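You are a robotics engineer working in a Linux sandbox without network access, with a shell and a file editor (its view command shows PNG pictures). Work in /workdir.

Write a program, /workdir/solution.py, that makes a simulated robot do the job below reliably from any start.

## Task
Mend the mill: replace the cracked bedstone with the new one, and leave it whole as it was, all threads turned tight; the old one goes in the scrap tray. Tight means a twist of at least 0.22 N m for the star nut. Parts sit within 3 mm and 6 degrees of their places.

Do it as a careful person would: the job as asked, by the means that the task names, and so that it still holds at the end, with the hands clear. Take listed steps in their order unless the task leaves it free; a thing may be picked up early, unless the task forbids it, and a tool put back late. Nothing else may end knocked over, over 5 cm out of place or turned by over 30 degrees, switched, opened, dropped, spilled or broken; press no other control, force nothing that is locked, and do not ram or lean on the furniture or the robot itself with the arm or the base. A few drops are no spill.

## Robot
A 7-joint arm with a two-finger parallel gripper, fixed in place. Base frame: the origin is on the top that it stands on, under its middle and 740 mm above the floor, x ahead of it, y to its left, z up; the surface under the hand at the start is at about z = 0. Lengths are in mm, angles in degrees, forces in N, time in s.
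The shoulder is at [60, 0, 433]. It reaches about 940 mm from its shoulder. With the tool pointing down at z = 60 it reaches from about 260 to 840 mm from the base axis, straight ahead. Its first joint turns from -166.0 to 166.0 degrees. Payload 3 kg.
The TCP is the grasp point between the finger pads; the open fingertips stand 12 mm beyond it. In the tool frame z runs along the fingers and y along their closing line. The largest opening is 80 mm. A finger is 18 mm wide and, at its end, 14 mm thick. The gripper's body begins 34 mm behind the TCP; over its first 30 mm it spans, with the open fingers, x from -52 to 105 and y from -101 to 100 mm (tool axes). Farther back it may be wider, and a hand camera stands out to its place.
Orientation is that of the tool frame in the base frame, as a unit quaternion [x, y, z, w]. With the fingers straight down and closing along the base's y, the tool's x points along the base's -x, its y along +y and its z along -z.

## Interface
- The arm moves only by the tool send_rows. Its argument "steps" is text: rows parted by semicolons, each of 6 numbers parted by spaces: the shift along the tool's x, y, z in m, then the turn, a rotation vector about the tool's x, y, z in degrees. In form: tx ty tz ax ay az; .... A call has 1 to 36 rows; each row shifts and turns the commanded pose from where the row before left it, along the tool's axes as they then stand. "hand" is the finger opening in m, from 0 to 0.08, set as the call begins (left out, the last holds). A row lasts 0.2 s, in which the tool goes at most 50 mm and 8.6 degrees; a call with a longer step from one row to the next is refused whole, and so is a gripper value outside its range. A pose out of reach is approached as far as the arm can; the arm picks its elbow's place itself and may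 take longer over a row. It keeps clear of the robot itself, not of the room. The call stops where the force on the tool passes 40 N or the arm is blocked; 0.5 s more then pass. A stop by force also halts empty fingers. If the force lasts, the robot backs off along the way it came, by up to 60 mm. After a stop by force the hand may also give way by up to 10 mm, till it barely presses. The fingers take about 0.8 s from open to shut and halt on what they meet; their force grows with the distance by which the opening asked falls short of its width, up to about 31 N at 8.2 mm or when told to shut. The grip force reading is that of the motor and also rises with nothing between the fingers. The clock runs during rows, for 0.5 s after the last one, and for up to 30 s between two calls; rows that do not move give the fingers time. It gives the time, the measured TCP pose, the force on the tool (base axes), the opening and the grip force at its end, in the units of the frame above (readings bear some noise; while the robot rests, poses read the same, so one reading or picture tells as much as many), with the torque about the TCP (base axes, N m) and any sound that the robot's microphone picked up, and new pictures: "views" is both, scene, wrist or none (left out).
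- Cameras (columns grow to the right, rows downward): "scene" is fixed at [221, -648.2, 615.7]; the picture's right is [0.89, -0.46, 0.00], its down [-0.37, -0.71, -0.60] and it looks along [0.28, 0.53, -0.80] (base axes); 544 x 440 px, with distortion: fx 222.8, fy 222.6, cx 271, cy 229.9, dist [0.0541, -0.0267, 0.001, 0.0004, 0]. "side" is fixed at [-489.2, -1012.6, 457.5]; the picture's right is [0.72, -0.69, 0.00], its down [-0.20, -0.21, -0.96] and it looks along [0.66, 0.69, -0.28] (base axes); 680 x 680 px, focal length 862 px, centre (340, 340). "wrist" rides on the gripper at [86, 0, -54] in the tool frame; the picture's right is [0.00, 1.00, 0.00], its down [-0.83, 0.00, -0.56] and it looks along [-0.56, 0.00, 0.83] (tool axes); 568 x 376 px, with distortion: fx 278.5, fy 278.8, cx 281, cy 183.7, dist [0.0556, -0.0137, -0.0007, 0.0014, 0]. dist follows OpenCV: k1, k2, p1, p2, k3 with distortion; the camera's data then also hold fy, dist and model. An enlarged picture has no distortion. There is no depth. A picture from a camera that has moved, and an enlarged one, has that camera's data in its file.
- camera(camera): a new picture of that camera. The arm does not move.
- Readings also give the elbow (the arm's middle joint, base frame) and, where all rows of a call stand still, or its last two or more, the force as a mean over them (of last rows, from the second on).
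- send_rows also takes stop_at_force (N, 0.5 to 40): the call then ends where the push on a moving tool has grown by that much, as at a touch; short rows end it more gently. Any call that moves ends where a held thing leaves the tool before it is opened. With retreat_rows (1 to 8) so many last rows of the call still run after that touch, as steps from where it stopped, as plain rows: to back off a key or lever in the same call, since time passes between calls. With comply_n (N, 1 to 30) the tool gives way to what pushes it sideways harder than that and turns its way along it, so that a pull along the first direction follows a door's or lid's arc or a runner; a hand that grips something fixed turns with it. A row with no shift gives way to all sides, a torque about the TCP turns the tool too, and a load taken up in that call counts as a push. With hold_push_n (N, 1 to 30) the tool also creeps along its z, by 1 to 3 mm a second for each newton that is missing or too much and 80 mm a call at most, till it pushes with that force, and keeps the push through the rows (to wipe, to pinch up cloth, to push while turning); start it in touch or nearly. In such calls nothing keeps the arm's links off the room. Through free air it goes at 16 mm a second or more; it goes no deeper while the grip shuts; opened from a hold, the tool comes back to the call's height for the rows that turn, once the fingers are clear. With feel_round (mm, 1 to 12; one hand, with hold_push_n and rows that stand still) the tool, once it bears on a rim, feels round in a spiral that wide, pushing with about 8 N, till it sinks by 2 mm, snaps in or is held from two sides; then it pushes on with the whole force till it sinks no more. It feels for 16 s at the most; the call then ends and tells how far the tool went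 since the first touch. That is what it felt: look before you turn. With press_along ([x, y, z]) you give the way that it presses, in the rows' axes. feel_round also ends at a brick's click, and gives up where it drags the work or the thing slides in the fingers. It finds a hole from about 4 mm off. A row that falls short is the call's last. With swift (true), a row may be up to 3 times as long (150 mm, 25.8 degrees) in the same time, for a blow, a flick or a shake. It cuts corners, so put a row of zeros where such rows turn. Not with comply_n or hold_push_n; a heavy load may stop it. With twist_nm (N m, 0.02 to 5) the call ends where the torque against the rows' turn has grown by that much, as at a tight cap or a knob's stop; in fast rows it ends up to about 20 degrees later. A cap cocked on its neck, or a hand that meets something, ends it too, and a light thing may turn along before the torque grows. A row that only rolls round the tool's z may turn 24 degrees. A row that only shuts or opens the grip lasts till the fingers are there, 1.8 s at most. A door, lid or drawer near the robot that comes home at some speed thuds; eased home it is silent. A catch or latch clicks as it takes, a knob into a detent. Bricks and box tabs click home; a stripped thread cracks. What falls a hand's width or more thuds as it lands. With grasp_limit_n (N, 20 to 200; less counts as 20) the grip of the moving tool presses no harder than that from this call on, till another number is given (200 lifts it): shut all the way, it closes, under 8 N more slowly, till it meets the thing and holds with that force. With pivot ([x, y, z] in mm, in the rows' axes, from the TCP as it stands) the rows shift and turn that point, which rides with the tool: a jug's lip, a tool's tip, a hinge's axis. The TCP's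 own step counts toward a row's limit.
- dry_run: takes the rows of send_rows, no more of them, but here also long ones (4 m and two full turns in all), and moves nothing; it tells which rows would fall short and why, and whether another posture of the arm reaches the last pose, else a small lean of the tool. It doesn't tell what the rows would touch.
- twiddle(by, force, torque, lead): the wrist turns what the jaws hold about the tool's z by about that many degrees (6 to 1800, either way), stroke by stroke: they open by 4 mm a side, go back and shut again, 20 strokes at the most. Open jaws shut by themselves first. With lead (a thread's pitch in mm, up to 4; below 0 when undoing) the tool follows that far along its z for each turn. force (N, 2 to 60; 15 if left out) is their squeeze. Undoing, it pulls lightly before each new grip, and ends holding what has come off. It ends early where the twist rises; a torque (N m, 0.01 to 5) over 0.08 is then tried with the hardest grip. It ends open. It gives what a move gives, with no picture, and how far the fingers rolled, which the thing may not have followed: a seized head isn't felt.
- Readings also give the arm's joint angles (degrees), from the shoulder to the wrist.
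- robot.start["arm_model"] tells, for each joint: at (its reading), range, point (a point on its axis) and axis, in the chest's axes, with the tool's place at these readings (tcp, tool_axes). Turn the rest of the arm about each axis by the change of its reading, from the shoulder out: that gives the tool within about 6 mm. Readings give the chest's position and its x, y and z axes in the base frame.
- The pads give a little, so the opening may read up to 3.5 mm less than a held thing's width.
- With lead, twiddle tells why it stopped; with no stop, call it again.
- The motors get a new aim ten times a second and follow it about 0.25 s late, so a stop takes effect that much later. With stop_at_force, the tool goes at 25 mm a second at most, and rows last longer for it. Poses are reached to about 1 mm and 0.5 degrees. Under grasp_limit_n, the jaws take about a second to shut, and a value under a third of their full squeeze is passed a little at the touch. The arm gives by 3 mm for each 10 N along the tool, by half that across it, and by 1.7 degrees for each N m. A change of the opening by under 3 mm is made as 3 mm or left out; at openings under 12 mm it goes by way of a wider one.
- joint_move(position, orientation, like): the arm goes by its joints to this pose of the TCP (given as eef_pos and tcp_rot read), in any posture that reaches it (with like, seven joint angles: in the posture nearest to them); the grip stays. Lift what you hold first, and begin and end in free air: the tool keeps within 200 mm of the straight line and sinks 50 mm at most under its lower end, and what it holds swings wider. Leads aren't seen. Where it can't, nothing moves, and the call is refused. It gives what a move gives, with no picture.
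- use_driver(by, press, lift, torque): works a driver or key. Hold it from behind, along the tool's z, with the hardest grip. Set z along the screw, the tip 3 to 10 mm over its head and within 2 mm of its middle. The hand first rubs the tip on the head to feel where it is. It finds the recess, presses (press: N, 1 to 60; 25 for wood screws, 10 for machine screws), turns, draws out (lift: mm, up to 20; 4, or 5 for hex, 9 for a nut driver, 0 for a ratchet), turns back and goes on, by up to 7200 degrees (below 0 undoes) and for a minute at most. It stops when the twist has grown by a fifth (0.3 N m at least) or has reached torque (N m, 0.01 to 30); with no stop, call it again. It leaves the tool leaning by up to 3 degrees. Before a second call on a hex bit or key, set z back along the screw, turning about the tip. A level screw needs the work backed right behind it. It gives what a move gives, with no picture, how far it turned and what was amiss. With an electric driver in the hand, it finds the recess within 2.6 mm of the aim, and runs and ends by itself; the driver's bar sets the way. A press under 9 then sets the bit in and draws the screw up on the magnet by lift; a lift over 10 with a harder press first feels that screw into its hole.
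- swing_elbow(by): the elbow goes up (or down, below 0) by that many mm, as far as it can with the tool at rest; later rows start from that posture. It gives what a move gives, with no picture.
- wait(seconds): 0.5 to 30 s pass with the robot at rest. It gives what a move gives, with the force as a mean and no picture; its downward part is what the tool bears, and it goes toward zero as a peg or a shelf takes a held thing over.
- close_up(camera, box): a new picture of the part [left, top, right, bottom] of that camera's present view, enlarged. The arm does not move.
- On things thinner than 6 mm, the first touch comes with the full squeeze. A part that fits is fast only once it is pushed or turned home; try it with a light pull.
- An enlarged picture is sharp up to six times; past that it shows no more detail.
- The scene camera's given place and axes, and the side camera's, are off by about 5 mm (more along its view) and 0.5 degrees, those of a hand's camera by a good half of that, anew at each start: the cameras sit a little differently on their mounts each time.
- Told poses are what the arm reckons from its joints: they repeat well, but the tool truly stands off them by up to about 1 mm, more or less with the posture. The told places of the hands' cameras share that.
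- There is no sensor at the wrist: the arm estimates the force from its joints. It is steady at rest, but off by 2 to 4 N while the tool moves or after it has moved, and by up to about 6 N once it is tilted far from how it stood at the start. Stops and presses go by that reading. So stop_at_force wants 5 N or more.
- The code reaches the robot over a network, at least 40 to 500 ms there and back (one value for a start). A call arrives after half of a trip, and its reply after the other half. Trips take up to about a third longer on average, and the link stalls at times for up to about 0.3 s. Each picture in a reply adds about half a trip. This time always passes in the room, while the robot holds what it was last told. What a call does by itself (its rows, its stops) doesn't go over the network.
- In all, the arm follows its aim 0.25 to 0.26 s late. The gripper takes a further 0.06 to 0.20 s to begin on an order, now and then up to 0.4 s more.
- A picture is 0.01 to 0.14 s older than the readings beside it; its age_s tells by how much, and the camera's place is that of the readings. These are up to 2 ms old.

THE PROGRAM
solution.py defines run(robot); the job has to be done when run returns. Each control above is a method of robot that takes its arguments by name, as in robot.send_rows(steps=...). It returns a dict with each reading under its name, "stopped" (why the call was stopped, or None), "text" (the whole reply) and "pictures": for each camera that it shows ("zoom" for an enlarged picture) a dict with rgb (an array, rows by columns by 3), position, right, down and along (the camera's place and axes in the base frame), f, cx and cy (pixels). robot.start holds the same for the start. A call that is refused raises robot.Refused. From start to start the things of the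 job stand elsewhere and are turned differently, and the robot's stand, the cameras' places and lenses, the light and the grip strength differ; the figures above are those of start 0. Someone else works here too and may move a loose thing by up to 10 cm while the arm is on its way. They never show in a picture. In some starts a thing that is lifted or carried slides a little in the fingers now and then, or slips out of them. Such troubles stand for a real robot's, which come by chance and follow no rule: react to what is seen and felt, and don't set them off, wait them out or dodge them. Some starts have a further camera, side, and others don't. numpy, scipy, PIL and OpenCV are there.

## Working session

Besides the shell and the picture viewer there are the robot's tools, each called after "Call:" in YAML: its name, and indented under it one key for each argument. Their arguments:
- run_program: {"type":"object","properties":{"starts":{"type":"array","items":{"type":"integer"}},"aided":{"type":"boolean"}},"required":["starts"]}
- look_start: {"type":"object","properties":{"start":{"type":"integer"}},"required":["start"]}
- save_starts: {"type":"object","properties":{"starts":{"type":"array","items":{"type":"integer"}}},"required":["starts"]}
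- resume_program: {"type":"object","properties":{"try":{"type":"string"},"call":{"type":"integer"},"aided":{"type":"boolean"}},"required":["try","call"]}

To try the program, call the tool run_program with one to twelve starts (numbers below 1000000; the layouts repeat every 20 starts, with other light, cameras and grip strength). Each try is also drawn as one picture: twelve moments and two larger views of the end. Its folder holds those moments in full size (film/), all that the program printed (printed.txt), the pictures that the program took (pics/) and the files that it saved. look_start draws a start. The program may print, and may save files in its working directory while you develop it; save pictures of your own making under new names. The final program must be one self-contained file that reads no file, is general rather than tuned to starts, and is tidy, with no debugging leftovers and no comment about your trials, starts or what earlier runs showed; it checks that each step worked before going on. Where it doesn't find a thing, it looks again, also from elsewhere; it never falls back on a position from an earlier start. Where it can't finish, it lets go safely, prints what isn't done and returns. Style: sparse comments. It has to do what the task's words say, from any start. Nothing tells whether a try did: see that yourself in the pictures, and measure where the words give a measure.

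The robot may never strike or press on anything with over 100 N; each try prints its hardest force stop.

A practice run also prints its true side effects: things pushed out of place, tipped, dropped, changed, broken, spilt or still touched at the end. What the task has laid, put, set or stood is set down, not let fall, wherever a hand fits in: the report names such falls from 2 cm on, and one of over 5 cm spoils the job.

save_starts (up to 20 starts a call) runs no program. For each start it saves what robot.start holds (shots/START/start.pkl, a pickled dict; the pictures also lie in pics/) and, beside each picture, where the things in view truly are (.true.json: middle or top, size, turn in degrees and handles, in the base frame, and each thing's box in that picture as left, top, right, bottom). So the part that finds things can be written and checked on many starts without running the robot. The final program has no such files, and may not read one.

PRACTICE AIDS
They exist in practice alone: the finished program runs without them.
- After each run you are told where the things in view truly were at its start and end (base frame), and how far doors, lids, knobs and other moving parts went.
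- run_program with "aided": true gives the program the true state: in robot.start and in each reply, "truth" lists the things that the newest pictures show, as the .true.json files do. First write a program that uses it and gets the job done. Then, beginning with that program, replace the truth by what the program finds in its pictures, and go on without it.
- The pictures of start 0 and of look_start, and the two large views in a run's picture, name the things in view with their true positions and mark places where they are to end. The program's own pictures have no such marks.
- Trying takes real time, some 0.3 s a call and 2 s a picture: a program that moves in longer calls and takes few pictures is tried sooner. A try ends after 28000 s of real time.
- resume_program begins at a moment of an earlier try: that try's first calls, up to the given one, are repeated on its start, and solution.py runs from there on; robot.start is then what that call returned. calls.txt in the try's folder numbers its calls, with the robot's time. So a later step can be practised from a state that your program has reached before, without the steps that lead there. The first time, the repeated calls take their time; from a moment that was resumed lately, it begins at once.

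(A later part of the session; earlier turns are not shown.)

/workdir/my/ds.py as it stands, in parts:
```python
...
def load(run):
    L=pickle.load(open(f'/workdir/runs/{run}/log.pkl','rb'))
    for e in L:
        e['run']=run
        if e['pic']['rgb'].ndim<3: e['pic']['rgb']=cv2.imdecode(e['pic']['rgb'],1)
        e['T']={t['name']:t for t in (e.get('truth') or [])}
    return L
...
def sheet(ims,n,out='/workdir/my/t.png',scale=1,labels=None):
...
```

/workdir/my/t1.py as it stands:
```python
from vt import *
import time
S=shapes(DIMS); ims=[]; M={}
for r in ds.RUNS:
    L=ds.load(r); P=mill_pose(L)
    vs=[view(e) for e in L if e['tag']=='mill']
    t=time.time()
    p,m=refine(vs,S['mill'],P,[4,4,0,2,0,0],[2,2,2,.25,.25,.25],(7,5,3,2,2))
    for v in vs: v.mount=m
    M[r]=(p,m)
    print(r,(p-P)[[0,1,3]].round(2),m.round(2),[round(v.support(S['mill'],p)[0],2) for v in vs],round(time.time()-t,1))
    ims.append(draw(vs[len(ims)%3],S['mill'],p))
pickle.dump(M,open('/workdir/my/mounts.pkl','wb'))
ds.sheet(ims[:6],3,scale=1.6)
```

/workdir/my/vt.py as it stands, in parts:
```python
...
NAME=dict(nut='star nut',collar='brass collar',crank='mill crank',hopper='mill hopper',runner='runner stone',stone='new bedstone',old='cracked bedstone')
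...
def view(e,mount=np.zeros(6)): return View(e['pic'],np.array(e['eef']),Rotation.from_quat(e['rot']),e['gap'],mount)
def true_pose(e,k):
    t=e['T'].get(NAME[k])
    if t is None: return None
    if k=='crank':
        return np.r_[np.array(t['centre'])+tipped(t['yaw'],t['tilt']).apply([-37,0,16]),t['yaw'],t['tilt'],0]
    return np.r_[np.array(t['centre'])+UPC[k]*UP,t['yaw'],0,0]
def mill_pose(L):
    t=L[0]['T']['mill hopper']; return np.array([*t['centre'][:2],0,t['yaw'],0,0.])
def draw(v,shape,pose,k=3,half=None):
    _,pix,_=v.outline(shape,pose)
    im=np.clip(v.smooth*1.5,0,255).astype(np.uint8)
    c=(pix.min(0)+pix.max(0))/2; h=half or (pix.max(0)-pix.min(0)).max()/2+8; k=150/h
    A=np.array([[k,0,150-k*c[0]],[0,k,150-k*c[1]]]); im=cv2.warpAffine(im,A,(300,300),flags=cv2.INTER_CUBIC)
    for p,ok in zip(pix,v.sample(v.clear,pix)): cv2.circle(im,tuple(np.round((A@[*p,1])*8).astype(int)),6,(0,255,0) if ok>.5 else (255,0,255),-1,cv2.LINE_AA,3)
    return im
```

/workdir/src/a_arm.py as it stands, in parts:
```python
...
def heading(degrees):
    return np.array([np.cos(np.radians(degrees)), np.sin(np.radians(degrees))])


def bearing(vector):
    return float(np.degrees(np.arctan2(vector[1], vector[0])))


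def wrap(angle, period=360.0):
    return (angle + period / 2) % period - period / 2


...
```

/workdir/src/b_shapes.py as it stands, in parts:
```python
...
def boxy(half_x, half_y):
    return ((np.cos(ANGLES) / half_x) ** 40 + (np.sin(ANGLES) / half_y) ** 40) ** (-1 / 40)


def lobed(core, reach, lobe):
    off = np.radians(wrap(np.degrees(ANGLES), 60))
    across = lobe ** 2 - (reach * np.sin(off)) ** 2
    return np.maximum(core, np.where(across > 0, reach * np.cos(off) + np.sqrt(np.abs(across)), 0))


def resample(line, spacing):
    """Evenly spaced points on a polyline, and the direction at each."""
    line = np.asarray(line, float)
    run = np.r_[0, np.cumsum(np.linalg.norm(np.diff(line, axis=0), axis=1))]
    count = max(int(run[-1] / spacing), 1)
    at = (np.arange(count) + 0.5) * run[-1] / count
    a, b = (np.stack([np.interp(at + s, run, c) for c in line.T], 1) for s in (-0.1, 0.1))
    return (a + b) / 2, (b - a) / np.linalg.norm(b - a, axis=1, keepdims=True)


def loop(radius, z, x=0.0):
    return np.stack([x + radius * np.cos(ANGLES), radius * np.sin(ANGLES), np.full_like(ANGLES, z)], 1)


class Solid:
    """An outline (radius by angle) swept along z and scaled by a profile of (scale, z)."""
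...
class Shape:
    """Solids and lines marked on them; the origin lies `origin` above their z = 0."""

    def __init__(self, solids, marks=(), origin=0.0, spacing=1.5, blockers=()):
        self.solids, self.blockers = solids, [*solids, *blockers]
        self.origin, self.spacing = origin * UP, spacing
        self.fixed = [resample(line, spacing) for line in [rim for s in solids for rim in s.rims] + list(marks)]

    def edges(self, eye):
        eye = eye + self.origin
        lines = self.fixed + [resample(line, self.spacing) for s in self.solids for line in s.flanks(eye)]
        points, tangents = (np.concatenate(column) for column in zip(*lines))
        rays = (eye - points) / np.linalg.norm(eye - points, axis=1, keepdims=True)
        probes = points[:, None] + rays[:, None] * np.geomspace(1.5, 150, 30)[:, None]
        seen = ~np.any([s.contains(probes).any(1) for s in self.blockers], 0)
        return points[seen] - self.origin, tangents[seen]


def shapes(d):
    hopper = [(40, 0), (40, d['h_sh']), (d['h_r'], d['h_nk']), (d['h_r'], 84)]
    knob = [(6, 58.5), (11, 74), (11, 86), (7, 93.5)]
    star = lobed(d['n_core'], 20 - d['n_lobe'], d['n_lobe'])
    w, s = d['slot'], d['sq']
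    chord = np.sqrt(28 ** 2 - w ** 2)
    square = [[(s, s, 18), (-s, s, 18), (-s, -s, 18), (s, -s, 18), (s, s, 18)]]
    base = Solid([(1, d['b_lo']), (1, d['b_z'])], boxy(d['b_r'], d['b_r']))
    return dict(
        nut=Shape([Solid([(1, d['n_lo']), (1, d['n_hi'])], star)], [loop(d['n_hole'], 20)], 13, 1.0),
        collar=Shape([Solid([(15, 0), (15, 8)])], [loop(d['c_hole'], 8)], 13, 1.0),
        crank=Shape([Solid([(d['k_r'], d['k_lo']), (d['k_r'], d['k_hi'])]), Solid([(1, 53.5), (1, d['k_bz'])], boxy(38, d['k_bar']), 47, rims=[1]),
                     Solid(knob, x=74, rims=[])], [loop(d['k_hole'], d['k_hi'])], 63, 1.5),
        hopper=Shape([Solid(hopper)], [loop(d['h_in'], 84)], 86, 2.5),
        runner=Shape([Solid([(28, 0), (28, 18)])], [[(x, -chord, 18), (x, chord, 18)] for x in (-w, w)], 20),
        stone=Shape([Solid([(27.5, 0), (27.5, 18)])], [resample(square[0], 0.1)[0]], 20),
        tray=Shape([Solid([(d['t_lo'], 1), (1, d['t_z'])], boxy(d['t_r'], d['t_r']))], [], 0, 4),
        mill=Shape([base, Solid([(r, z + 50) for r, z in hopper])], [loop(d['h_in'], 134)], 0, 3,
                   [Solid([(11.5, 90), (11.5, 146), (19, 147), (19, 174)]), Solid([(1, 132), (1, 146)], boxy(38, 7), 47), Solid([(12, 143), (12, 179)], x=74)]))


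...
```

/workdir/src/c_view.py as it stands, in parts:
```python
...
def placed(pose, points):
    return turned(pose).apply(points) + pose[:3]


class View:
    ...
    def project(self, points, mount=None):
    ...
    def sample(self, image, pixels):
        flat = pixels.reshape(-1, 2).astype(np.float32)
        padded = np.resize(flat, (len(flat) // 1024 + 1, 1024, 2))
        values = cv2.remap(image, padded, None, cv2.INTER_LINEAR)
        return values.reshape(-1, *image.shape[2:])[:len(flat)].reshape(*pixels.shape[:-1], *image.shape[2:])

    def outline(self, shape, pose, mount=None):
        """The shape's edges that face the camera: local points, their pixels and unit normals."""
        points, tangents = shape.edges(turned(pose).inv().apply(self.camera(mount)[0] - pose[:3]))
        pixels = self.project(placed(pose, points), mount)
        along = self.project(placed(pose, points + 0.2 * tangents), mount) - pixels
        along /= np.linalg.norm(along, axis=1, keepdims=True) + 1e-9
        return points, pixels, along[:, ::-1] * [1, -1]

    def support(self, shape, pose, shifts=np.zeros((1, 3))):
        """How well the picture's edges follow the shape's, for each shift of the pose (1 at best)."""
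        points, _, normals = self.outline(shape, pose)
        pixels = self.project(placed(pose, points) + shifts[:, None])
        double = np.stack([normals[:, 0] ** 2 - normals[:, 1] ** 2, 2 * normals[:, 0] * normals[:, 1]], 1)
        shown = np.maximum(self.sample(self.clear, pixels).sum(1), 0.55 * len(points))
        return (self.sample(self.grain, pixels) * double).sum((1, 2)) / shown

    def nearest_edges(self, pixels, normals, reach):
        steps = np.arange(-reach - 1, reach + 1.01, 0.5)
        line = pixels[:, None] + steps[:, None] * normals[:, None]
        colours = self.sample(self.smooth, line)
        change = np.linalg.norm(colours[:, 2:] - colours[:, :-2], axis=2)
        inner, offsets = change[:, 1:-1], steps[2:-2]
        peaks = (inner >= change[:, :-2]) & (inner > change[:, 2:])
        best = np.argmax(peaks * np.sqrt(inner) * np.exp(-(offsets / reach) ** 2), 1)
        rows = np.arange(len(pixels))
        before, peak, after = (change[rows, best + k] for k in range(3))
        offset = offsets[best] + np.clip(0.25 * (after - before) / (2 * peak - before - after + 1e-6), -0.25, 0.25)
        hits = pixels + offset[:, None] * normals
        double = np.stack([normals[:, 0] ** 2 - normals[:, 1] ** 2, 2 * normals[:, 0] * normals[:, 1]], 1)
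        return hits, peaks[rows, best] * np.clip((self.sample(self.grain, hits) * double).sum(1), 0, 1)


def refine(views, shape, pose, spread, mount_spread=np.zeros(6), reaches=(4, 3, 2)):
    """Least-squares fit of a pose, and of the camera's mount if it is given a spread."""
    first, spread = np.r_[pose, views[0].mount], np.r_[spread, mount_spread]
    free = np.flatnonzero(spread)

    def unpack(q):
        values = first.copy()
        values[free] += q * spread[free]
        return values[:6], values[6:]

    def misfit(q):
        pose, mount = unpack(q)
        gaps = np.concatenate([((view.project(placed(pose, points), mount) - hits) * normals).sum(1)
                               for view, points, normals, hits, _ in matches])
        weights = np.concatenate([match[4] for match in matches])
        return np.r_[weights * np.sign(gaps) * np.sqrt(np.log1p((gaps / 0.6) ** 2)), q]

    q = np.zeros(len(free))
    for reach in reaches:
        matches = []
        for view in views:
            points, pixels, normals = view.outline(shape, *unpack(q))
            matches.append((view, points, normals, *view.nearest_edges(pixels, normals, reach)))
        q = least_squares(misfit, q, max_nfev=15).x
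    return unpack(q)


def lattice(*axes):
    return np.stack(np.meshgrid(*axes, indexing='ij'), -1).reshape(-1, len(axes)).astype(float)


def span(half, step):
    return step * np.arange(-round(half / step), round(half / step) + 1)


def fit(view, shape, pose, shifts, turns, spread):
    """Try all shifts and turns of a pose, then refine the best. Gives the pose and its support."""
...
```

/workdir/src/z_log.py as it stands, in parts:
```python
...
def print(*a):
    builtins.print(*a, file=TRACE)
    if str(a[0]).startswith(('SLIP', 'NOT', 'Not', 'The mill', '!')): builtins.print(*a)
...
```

View /workdir/my/t.png

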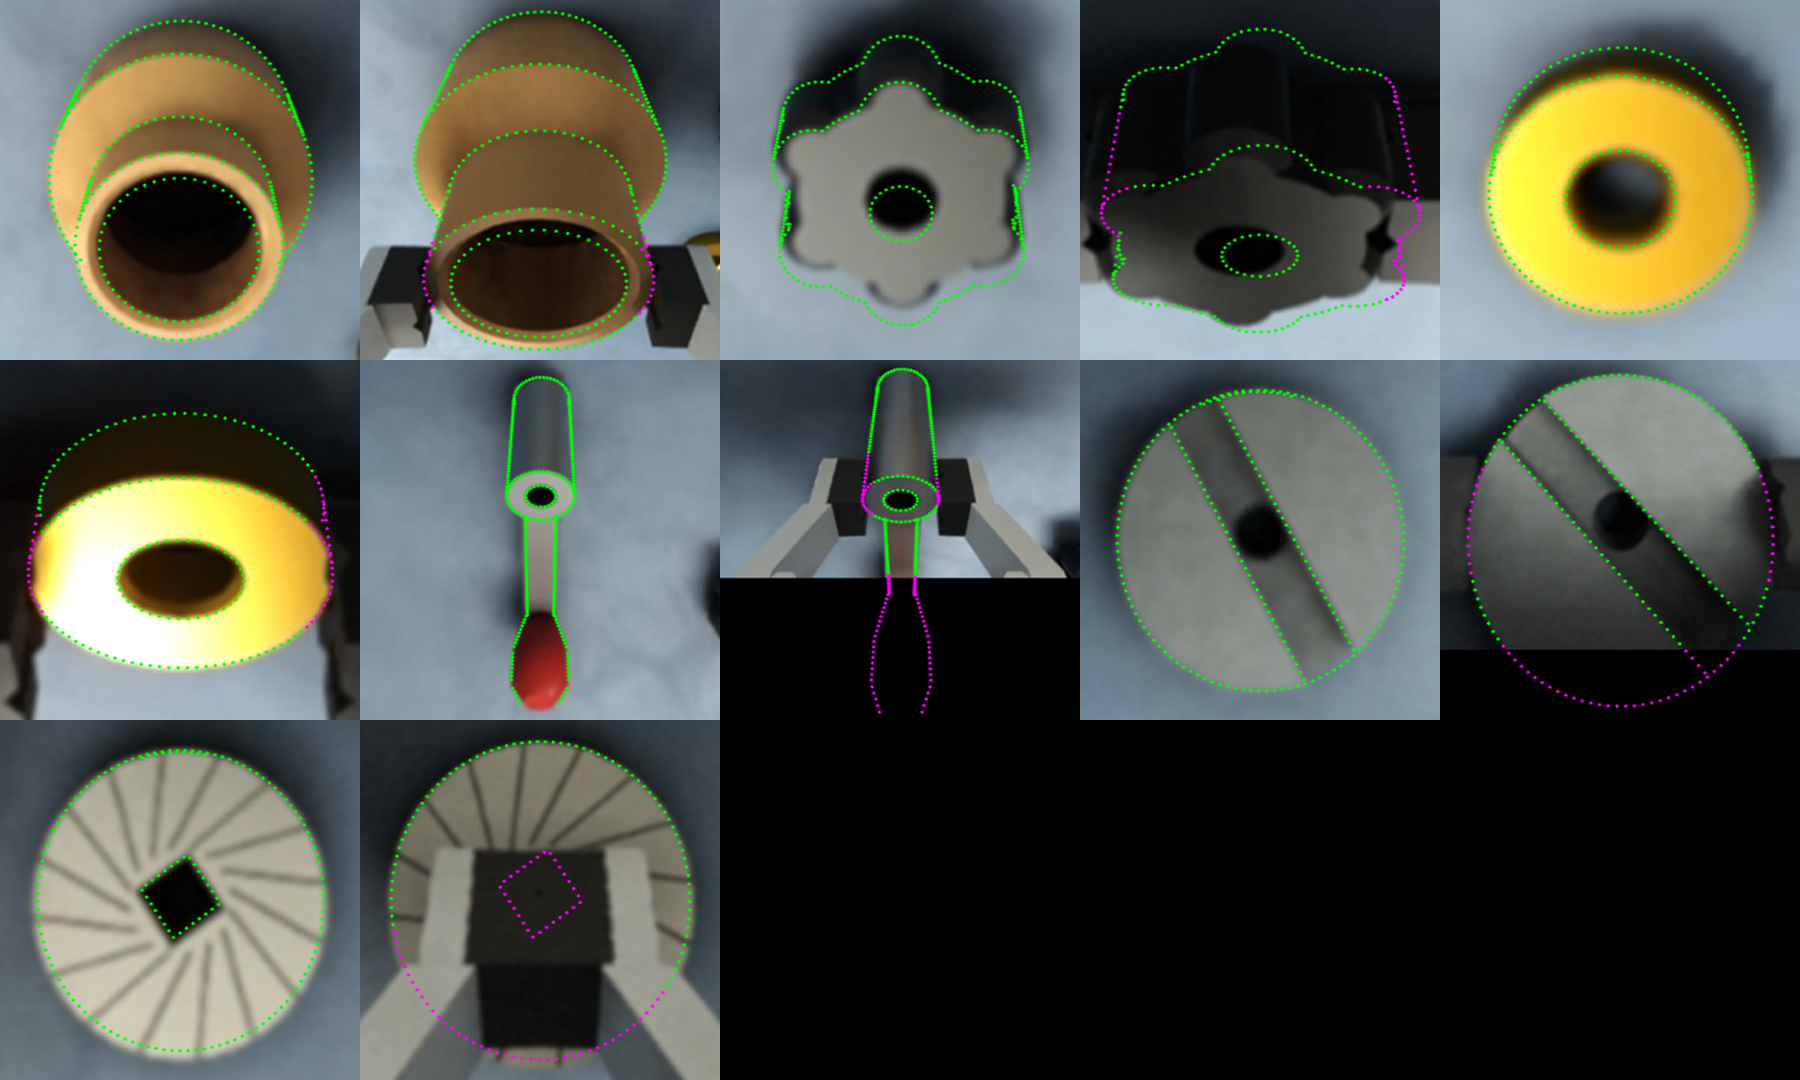

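```bash
cd /workdir/my; cat > t3.py <<'E'
from vt import *
M=pickle.load(open('mounts.pkl','rb')); ims=[];lab=[]
def rect(v,pose,z,half):
    g=np.linspace(-half,half,440); P=np.stack([*np.meshgrid(g,g),np.zeros((440,440))],-1).reshape(-1,3)+[0,0,z]
    im=v.sample(v.smooth,v.project(placed(pose,P))).reshape(440,440,3); im=np.clip(im*220/np.percentile(im,98),0,255).astype(np.uint8)
    for a in range(-int(half)//5*5,int(half)+1,5):
        for b in range(-int(half)//5*5,int(half)+1,5): cv2.circle(im,(int(219.5+a*219.5/half),int(219.5+b*219.5/half)),1,(255,0,0),-1)
    return im
for r in ('015_start8','015_start17'):
    L=ds.load(r)
    for k,tag,z,h in (('nut','locate',7,24),('nut','gripped',7,24),('stone','gripped',-2,32),('hopper','locate',-2,32)):
        e=[e for e in L if e['tag']==tag+' '+NAME[k]][-1]; ims.append(rect(view(e,M[r][1]),true_pose(e,k),z,h)); lab.append(k+tag)
ds.sheet(ims,4,labels=lab)
print({r:m[1].round(1).tolist() for r,m in M.items()})
E
python3 t3.py
```

```text
{'013_start12': [0.2, -2.3, 2.6, 0.4, -0.0, -0.1], '015_start0': [-2.6, -2.1, 1.0, 0.2, -0.0, -0.1], '015_start3': [0.1, -1.3, 4.6, 0.1, 0.0, 0.0], '015_start5': [1.1, 0.0, -1.9, 0.2, -0.1, -0.0], '015_start8': [1.6, -1.0, 1.6, 0.3, -0.2, -0.1], '015_start11': [-3.2, -3.1, 4.7, 0.1, 0.2, 0.0], '015_start13': [-1.9, 0.6, 6.1, 0.3, 0.2, 0.1], '015_start14': [-3.7, -2.5, -2.8, 0.5, 0.1, -0.0], '015_start17': [-1.4, -2.2, 0.3, 0.1, -0.1, -0.1]}
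```

View /workdir/my/t.png

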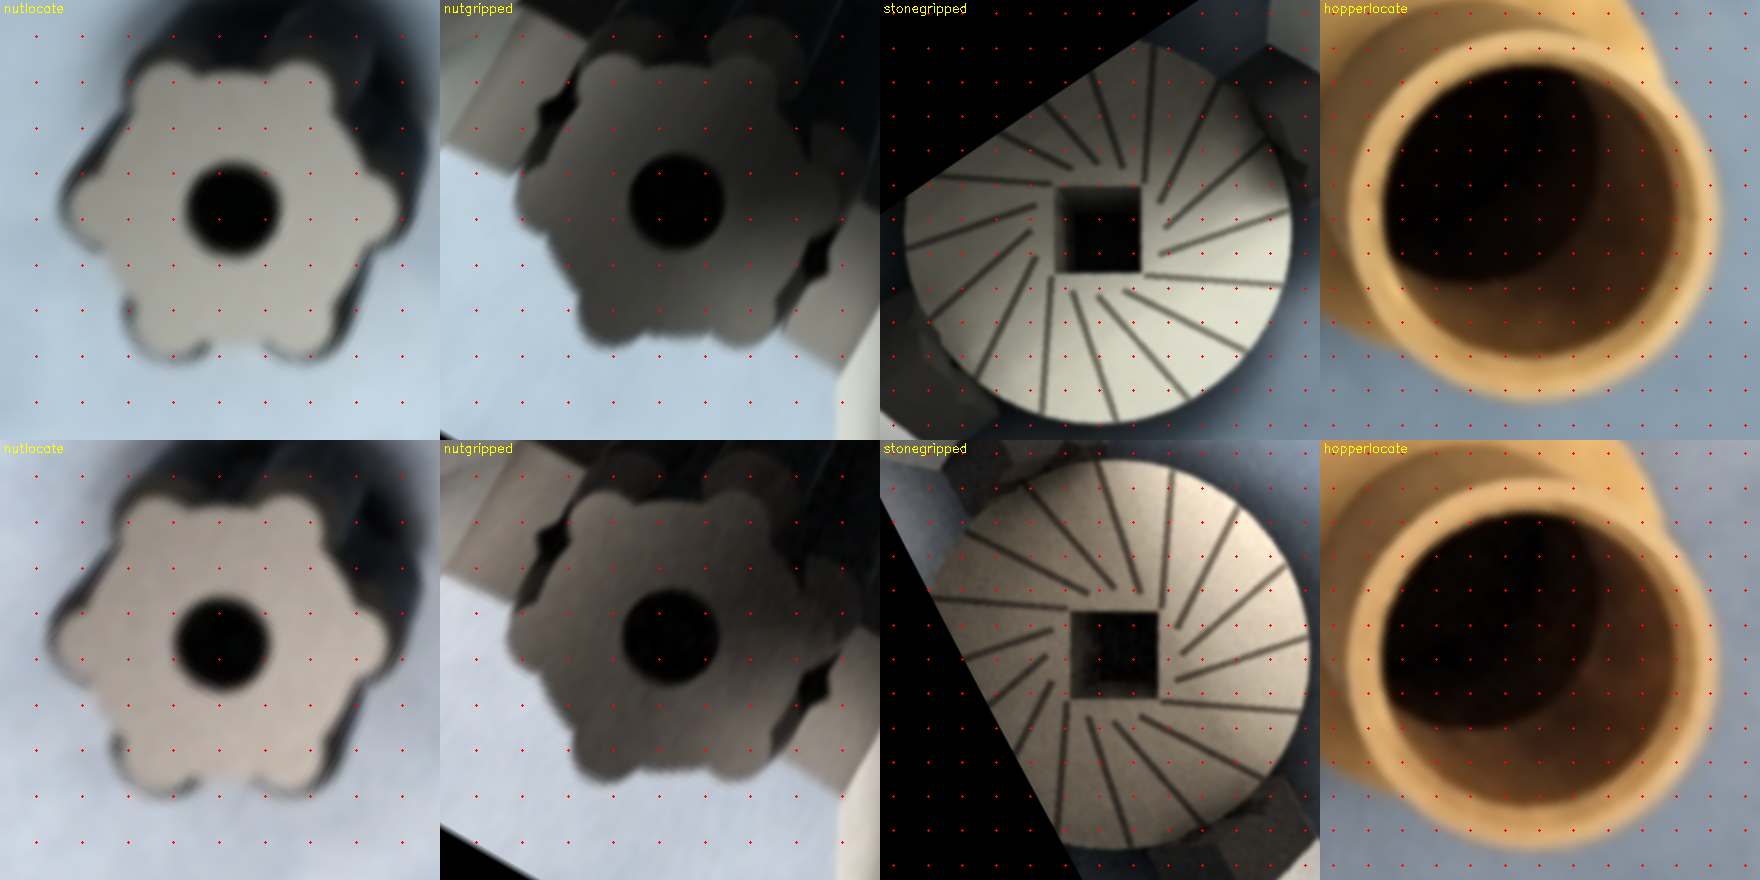

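```bash
cd /workdir; python3 - <<'E'
s=open('src/b_shapes.py').read()
s=s[:s.index('def shapes(d)')]+'''def bedstone_marks():
    corners = [(6.3, 6.3, 18), (-6.3, 6.3, 18), (-6.3, -6.3, 18), (6.3, -6.3, 18)]
    grooves = [((*(11 * heading(a - 5.5)), 18), (*(27 * heading(a - 27.4)), 18)) for a in np.arange(16) * 22.5]
    return list(zip(corners, np.roll(corners, 1, 0))), grooves


HOPPER_PROFILE = [(40, 0), (40, 44), (27, 56), (27, 84)]
SQUARE_HOLE, GROOVES = bedstone_marks()
SHAPES = dict(
    nut=Shape([Solid([(1, 6), (1, 18.7), (0.92, 20)], lobed(16.1, 14.5, 5.3))], [loop(5.2, 20)] * 3, 13, 1.0),
    collar=Shape([Solid([(15, 0), (15, 8)])], [loop(6.1, 8)], 13, 1.0),
    crank=Shape([Solid([(11.6, 5.6), (11.6, 61.5)]), Solid([(1, 53.5), (1, 59.5)], boxy(38, 5.5), 47, rims=[1]),
                 Solid([(6, 59), (11, 74), (11, 86), (7, 93.5)], x=74, rims=[])], [loop(5.3, 61.5)], 63),
    hopper=Shape([Solid(HOPPER_PROFILE)], [loop(21.7, 84)], 86, 2.5),
    runner=Shape([Solid([(28, 0), (28, 18)])], [[(x, -27, 18), (x, 27, 18)] for x in (-5.5, 5.5)], 20),
    stone=Shape([Solid([(28, 0), (28, 18)])], SQUARE_HOLE * 3 + GROOVES, 20),
    old=Shape([Solid([(28, 0), (28, 18)])], SQUARE_HOLE, 20),
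    tray=Shape([Solid([(0.98, 1), (1, 25.5)], boxy(60, 60))], [], 0, 4),
    mill=Shape([Solid([(1, 1), (1, 48)], boxy(59.5, 59.5)), Solid([(r, z + 50) for r, z in HOPPER_PROFILE])],
               [loop(21.7, 134)], 0, 3,
               [Solid([(11.5, 90), (11.5, 146), (19, 147), (19, 174)]), Solid([(1, 132), (1, 146)], boxy(38, 7), 47),
                Solid([(12, 143), (12, 179)], x=74)]))
'''
open('src/b_shapes.py','w').write(s)
E
cd my; sed -i "s/S=shapes(DIMS)/S=SHAPES/; s/\[round(v.support(S\['mill'\],p)\[0\],2) for v in vs\]/np.round([v.support(S['mill'],p)[0] for v in vs],2)/" t1.py; python3 t1.py; cat > t4.py <<'E'
from vt import *
import time
M=pickle.load(open('mounts.pkl','rb')); REST=dict(nut=13,collar=13,hopper=86,runner=20,stone=20); SYM=dict(nut=60,collar=0,hopper=0,runner=180,stone=90,crank=360,old=90)
res={}; bad=[]; lab=[]; rng=np.random.default_rng(0)
for r in ds.RUNS:
    L=ds.load(r)
    for e in L:
        for k,n in NAME.items():
            if k!='old' and e['tag'] in('locate '+n,'left '+n) and (p:=true_pose(e,k)) is not None and p[2]<100 and (p[2]<30 or k in('hopper','crank')) and np.linalg.norm(p[:2]-e['eef'][:2])<15:
                if k in REST: p[2]=REST[k]
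                v=view(e,M[r][1]); p0=p+np.r_[rng.uniform(-5,5,2),0,rng.uniform(-8,8),0,0]
                turns=lattice(span(12,3) if k=='crank' else span(SYM[k]/2,4) if SYM[k] else [0],[0],[0])
                t=time.time(); q,s=fit(v,SHAPES[k],p0,lattice(span(7,1.5),span(7,1.5),[0]),turns,[3,3,0,3*(SYM[k]>0),0,0])
                d=q-p; d[3]=wrap(d[3],SYM[k]) if SYM[k] else 0
                res.setdefault(k,[]).append([*d[[0,1,3]],s,time.time()-t,*(d[:2]-(M[r][0]-mill_pose(L))[:2])])
                if np.abs(d[:2]).max()>2.5 or abs(d[3])>2.5: bad.append(draw(v,SHAPES[k],q)); lab.append(f'{r[4:]} {d[[0,1,3]].round(1)} {s:.2f}')
np.set_printoptions(precision=2,suppress=True,linewidth=200)
for k,a in res.items():
    a=np.array(a); print(k,len(a),'rms',np.sqrt((a[:,:3]**2).mean(0)),'max',np.abs(a[:,:3]).max(0),'support',a[:,3].min().round(2),a[:,3].mean().round(2),'t',a[:,4].mean().round(1),'rel mill',np.sqrt((a[:,5:]**2).mean(0)))
print(len(bad)); bad and ds.sheet(bad[:12],6,labels=lab)
E
python3 t4.py
```

```text
013_start12 [-0.79 -0.27  0.1 ] [ 0.34 -2.28  2.44  0.37 -0.02 -0.06] [0.78 0.88 0.83] 0.5
015_start0 [-2.23  0.3   0.18] [-2.56 -2.01  0.98  0.2  -0.02 -0.09] [0.8  0.89 0.81] 0.5
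015_start3 [0.75 0.9  0.15] [ 0.11 -1.11  4.65  0.08  0.04  0.03] [0.8  0.9  0.82] 0.4
015_start5 [-0.93 -0.21 -0.28] [ 1.13  0.14 -1.85  0.16 -0.09 -0.02] [0.8  0.89 0.84] 0.4
015_start8 [-1.32  0.68 -0.11] [ 1.71 -0.86  1.65  0.3  -0.2  -0.13] [0.8  0.9  0.83] 0.4
015_start11 [-1.44 -1.01  0.31] [-3.11 -2.96  4.7   0.14  0.21  0.06] [0.77 0.89 0.79] 0.3
015_start13 [-1.05 -1.36 -0.16] [-2.45  2.64  6.43 -0.19  0.02 -0.04] [0.78 0.88 0.77] 0.6
015_start14 [ 1.59 -0.23 -0.21] [-3.65 -2.34 -2.82  0.45  0.13 -0.  ] [0.74 0.86 0.77] 0.3
015_start17 [0.18 0.92 0.06] [-1.29 -2.05  0.23  0.06 -0.08 -0.09] [0.78 0.89 0.8 ] 0.4
nut 13 rms [1.12 1.05 0.3 ] max [1.7  1.85 0.55] support 0.73 0.75 t 0.2 rel mill [0.41 0.33]
collar 15 rms [1.24 1.06 0.  ] max [1.67 1.63 0.  ] support 0.92 0.93 t 0.0 rel mill [0.54 0.37]
crank 14 rms [1.37 1.21 0.09] max [2.15 2.04 0.16] support 0.69 0.73 t 0.1 rel mill [0.74 0.68]
hopper 14 rms [1.01 0.87 0.  ] max [1.73 1.57 0.  ] support 0.84 0.88 t 0.0 rel mill [0.33 0.43]
runner 16 rms [1.39 1.2  0.29] max [2.63 1.97 0.59] support 0.77 0.81 t 0.2 rel mill [0.84 1.05]
stone 11 rms [1.32 1.37 2.62] max [2.27 2.31 3.23] support 0.84 0.86 t 0.2 rel mill [0.7  0.92]
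7
```

```bash
cd /workdir; python3 - <<'E'
s=open('src/b_shapes.py').read()
s=s.replace('''def resample(line, spacing):
    """Evenly spaced points on a polyline, and the direction at each."""''','''def resample(line, spacing, groove=False):
    """Evenly spaced points on a polyline, the direction at each, and whether it is a dark line or an edge."""''')
s=s.replace("(b - a) / np.linalg.norm(b - a, axis=1, keepdims=True)\n","(b - a) / np.linalg.norm(b - a, axis=1, keepdims=True), np.full(count, groove)\n")
s=s.replace("spacing=1.5, blockers=()):","spacing=1.5, blockers=(), grooves=()):")
s=s.replace("for rim in s.rims] + list(marks)]\n","for rim in s.rims] + list(marks)]\n        self.fixed += [resample(line, spacing, True) for line in grooves]\n")
s=s.replace("points, tangents = (np.concatenate","points, tangents, grooves = (np.concatenate").replace("- self.origin, tangents[seen]","- self.origin, tangents[seen], grooves[seen]")
s=s.replace("SQUARE_HOLE * 3 + GROOVES, 20)","SQUARE_HOLE * 3, 20, grooves=GROOVES)")
open('src/b_shapes.py','w').write(s)
s=open('src/c_view.py').read()
s=s.replace("points, tangents = shape.edges","points, tangents, grooves = shape.edges").replace("along[:, ::-1] * [1, -1]\n","along[:, ::-1] * [1, -1], grooves\n")
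s=s.replace("points, _, normals = self.outline","points, _, normals, _ = self.outline").replace("def nearest_edges(self, pixels, normals, reach)","def nearest_edges(self, pixels, normals, grooves, reach)")
s=s.replace("        inner, offsets =","        grey = colours[:, 1:-1].sum(2)\n        change = np.where(grooves[:, None], grey.max(1, keepdims=True) - grey, change)\n        inner, offsets =")
s=s.replace("points, pixels, normals = view.outline","points, pixels, normals, grooves = view.outline").replace("view.nearest_edges(pixels, normals, reach)","view.nearest_edges(pixels, normals, grooves, reach)")
s=s.replace("np.clip((self.sample(self.grain, hits) * double).sum(1), 0, 1)","np.clip((self.sample(self.grain, hits) * double).sum(1), 0, 1)")
open('src/c_view.py','w').write(s)
E
cd my; sed -i 's/_,pix,_=v.outline/_,pix,_,_=v.outline/' vt.py; python3 t4.py; cat > t5.py <<'E'
from vt import *
M=pickle.load(open('mounts.pkl','rb'))
np.set_printoptions(precision=2,suppress=True,linewidth=200)
for r in ds.RUNS:
    L=ds.load(r); A=[];b=[]
    for e in L:
        for k,n in NAME.items():
            if e['tag'] in [t+' '+n for t in('lifted','over table','over mill','over tip')] and (p:=true_pose(e,k)) is not None and k!='crank':
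                y=Rotation.from_quat(e['rot']).as_matrix()[:2,1]; A.append(y); b.append((p[:2]-e['eef'][:2])@y)
    if len(A)>8: print(r,'tool offset',np.linalg.lstsq(np.array(A),np.array(b),rcond=None)[0],'vision',-(M[r][0]-mill_pose(L))[:2])
E
python3 t5.py
```

```text
nut 13 rms [1.12 1.05 0.3 ] max [1.7  1.85 0.55] support 0.73 0.75 t 0.3 rel mill [0.41 0.33]
collar 15 rms [1.24 1.06 0.  ] max [1.67 1.63 0.  ] support 0.92 0.93 t 0.0 rel mill [0.54 0.37]
crank 14 rms [1.37 1.21 0.09] max [2.15 2.04 0.16] support 0.69 0.73 t 0.2 rel mill [0.74 0.68]
hopper 14 rms [1.01 0.87 0.  ] max [1.73 1.57 0.  ] support 0.84 0.88 t 0.1 rel mill [0.33 0.43]
runner 16 rms [1.39 1.2  0.29] max [2.63 1.97 0.59] support 0.77 0.81 t 0.3 rel mill [0.84 1.05]
stone 11 rms [1.32 1.36 0.49] max [2.27 2.29 0.91] support 0.82 0.84 t 0.2 rel mill [0.7  0.92]
1
013_start12 tool offset [-0.17 -0.26] vision [0.79 0.27]
015_start3 tool offset [-0.11  0.19] vision [-0.75 -0.9 ]
015_start5 tool offset [-0.1   0.05] vision [0.93 0.21]
015_start8 tool offset [ 0.17 -0.16] vision [ 1.32 -0.68]
015_start11 tool offset [0.18 0.06] vision [1.44 1.01]
015_start13 tool offset [ 0.25 -0.01] vision [1.05 1.36]
015_start14 tool offset [-0.37 -0.  ] vision [-1.59  0.23]
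015_start17 tool offset [-0.25 -0.12] vision [-0.18 -0.92]
```

```bash
cd /workdir/my; cat > t6.py <<'E'
from vt import *
M=pickle.load(open('mounts.pkl','rb'))
np.set_printoptions(precision=2,suppress=True,linewidth=200)
SYM=dict(nut=60,collar=0,hopper=0,runner=180,stone=90,crank=360,old=90)
for r in ('015_start11','015_start14'):
    L=ds.load(r); print(r,M[r][1],(M[r][0]-mill_pose(L))[:2])
    c=np.array([Rotation.from_quat(e['rot']).inv().apply(np.array(e['pic']['position'])-e['eef']) for e in L if e['cam']=='wrist']); print(c.mean(0),c.std(0))
    for e in L:
        for k,n in NAME.items():
            if e['tag'] in [t+' '+n for t in('on mill','gripped','over table','locate','over mill')] and (p:=true_pose(e,k)) is not None and k in('collar','hopper'):
                v=view(e,M[r][1]); q=refine([v],SHAPES[k],p,[3,3,0,0,0,0],reaches=(7,5,3,2))[0]
                R=Rotation.from_quat(e['rot']).inv()
                print('  ',e['tag'].ljust(24),'yaw',round(bearing(Rotation.from_quat(e['rot']).as_matrix()[:,1])-90),'vis-true',(q-p)[:2],'tool: vis',R.apply(q[:3]-e['eef']),'true',R.apply(p[:3]-e['eef']),round(v.support(SHAPES[k],q)[0],2))
E
python3 t6.py
```

```text
015_start11 [-3.11 -2.96  4.7   0.14  0.21  0.06] [-1.44 -1.01]
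[ 87.06  -1.03 -55.62] [0.59 0.51 0.27]
   on mill brass collar     yaw 0 vis-true [-1.76 -0.75] tool: vis [ 1.55 -0.98 64.89] true [-0.21 -0.23 64.9 ] 0.66
   gripped brass collar     yaw 0 vis-true [-2.84 -0.8 ] tool: vis [ 2.43 -1.1  -1.02] true [-0.41 -0.3  -1.  ] 0.4
   over table brass collar  yaw 0 vis-true [-2.17 -1.22] tool: vis [ 0.87 -1.12 -0.11] true [-1.3   0.1  -0.09] 0.79
   on mill mill hopper      yaw 0 vis-true [-1.55 -0.74] tool: vis [ 1.39 -1.3  89.29] true [-0.16 -0.56 89.3 ] 0.82
   gripped mill hopper      yaw 0 vis-true [-1.45 -0.84] tool: vis [ 1.34 -1.15 -0.61] true [-0.1 -0.3 -0.6] 0.62
   over table mill hopper   yaw -45 vis-true [-1.96 -0.79] tool: vis [ 0.61 -1.45  0.69] true [-0.21  0.49  0.7 ] 0.66
   locate mill hopper       yaw 0 vis-true [-1.47 -0.64] tool: vis [  0.33  -0.8  110.11] true [ -1.14  -0.16 110.1 ] 0.89
   gripped mill hopper      yaw 0 vis-true [-1.88 -0.19] tool: vis [ 1.68 -0.78  0.6 ] true [-0.2 -0.6  0.6] 0.74
   over mill mill hopper    yaw 0 vis-true [-1.68 -1.04] tool: vis [ 1.49 -0.93  0.5 ] true [-0.2  0.1  0.5] 0.66
   locate brass collar      yaw 0 vis-true [-1.65 -1.14] tool: vis [ -0.32  -1.54 110.8 ] true [ -1.98  -0.4  110.8 ] 0.93
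   gripped brass collar     yaw 0 vis-true [-2.07 -0.9 ] tool: vis [ 1.38 -0.99  0.9 ] true [-0.7 -0.1  0.9] 0.86
   over mill brass collar   yaw 0 vis-true [-2.27 -0.81] tool: vis [ 1.37 -0.6   0.5 ] true [-0.9  0.2  0.5] 0.71
015_start14 [-3.65 -2.34 -2.82  0.45  0.13 -0.  ] [ 1.59 -0.23]
[ 85.88   0.36 -55.34] [0.93 0.75 0.32]
   on mill brass collar     yaw 0 vis-true [ 0.66 -0.49] tool: vis [-2.06 -0.33 64.6 ] true [-1.4   0.16 64.6 ] 0.66
   gripped brass collar     yaw 0 vis-true [ 0.06 -0.39] tool: vis [-1.36 -0.4  -1.6 ] true [-1.3  -0.01 -1.6 ] 0.48
   over table brass collar  yaw -45 vis-true [0.6  0.17] tool: vis [-0.8   0.47 -1.4 ] true [-0.5  -0.07 -1.4 ] 0.88
   on mill mill hopper      yaw 0 vis-true [ 1.4 -0.2] tool: vis [-2.57 -0.97 88.5 ] true [-1.18 -0.77 88.5 ] 0.78
   gripped mill hopper      yaw 0 vis-true [1.32 0.01] tool: vis [-2.01 -0.39 -0.7 ] true [-0.7 -0.4 -0.7] 0.62
   over table mill hopper   yaw -45 vis-true [ 1.51 -1.21] tool: vis [-2.55  0.57  0.61] true [-0.63  0.35  0.6 ] 0.62
   locate mill hopper       yaw 0 vis-true [ 1.38 -1.08] tool: vis [ -1.04  -1.74 109.5 ] true [  0.34  -0.66 109.5 ] 0.88
   gripped mill hopper      yaw 0 vis-true [ 1.29 -0.75] tool: vis [-1.09 -0.25 -0.1 ] true [ 0.2  0.5 -0.1] 0.73
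   over mill mill hopper    yaw 0 vis-true [ 0.92 -0.41] tool: vis [-1.32 -0.72 -0.1 ] true [-0.4 -0.3 -0.1] 0.61
   locate brass collar      yaw 15 vis-true [ 1.57 -0.5 ] tool: vis [ -2.3    1.86 115.88] true [ -0.92   2.76 115.86] 0.93
   gripped brass collar     yaw 15 vis-true [ 1.51 -0.8 ] tool: vis [-2.77 -0.58  6.19] true [-1.53  0.59  6.17] 0.84
   over mill brass collar   yaw 0 vis-true [ 1.24 -0.95] tool: vis [-2.37 -0.61  5.8 ] true [-1.14  0.35  5.79] 0.72
```

```bash
cd /workdir/my; cat > t7.py <<'E'
from vt import *
M=pickle.load(open('mounts.pkl','rb'))
np.set_printoptions(precision=2,suppress=True,linewidth=200)
for r in ds.RUNS:
    L=[e for e in ds.load(r) if e['cam']=='wrist']
    Rs=[Rotation.from_quat(e['rot']).as_matrix() for e in L]
    A=np.vstack([np.hstack([R,np.eye(3)]) for R in Rs]); b=np.concatenate([np.array(e['pic']['position'])-e['eef'] for e in L])
    x=np.linalg.lstsq(A,b,rcond=1e-3)[0]
    C=Rotation.from_matrix([np.array([e['pic'][k] for k in('right','down','along')])@R for e,R in zip(L,Rs)])
    print(r,x,'res',(A@x-b).std().round(2),'vision',(M[r][0]-mill_pose(L))[:2],'rot sd',(C*C.mean().inv()).as_rotvec(degrees=True).std(0),C.mean().as_matrix()[2].round(3).tolist())
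print({k:v for k,v in L[3]['pic'].items() if k!='rgb'},L[3]['rot'])
for s in (11,14):
    st=pickle.load(open(f'/workdir/shots/{s}/start.pkl','rb')); e=ds.load(f'015_start{s}')[0]
    print(st['eef_pos'],e['eef'],st['pictures']['wrist']['position'],[e['pic']['position'] for e in ds.load(f'015_start{s}')[:3] if e['cam']=='wrist'])
E
python3 t7.py
```

```text
013_start12 [ 86.22  -0.   -54.12  -0.78  -0.81   1.15] res 0.17 vision [-0.79 -0.27] rot sd [0.06 0.06 0.05] [-0.562, 0.0, 0.827]
015_start0 [ 86.03   0.04 -53.64  -1.66   0.25   2.05] res 0.14 vision [-2.23  0.3 ] rot sd [0.09 0.1  0.05] [-0.562, -0.0, 0.827]
015_start3 [ 86.18  -0.01 -54.08   0.94   1.01   1.44] res 0.15 vision [0.75 0.9 ] rot sd [0.04 0.04 0.04] [-0.562, 0.0, 0.827]
015_start5 [ 86.21   0.01 -54.08  -1.41  -0.51   1.48] res 0.16 vision [-0.93 -0.21] rot sd [0.05 0.04 0.05] [-0.562, -0.0, 0.827]
015_start8 [ 86.21  -0.03 -54.14  -0.98   0.78   1.25] res 0.15 vision [-1.32  0.68] rot sd [0.06 0.05 0.04] [-0.562, -0.001, 0.827]
015_start11 [ 86.2    0.07 -54.19  -1.31  -0.86   1.46] res 0.17 vision [-1.44 -1.01] rot sd [0.04 0.04 0.04] [-0.562, -0.0, 0.827]
015_start13 [ 86.22   0.01 -54.09  -1.15  -1.01   1.53] res 0.16 vision [-1.05 -1.36] rot sd [0.06 0.05 0.05] [-0.562, -0.001, 0.827]
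015_start14 [ 86.23  -0.02 -54.2    1.28  -0.19   1.16] res 0.16 vision [ 1.59 -0.23] rot sd [0.05 0.05 0.05] [-0.562, -0.0, 0.827]
015_start17 [ 86.17   0.02 -54.22   0.19   1.19   1.1 ] res 0.17 vision [0.18 0.92] rot sd [0.05 0.05 0.05] [-0.563, -0.0, 0.827]
{'position': array([ 364.5, -264. ,  501.1]), 'right': array([ 0.97,  0.26, -0.  ]), 'down': array([ 0.25, -0.94,  0.25]), 'along': array([ 0.06, -0.24, -0.97]), 'f': 278.5, 'cx': 281.0, 'cy': 183.7, 'fy': 278.8, 'dist': array([ 0.06, -0.01, -0.  ,  0.  ,  0.  ]), 'model': 'radial', 'age_s': 0.045} [0.601, 0.781, 0.104, -0.135]
[404.6, 42.9, 455.5] [404.6, 42.9, 455.5] [316.9  42.  511.2] [array([316.9,  42. , 511.2])]
[411.0, 52.3, 456.6] [411.0, 52.3, 456.6] [325.8  52.4 511.9] [array([325.8,  52.4, 511.9])]
```

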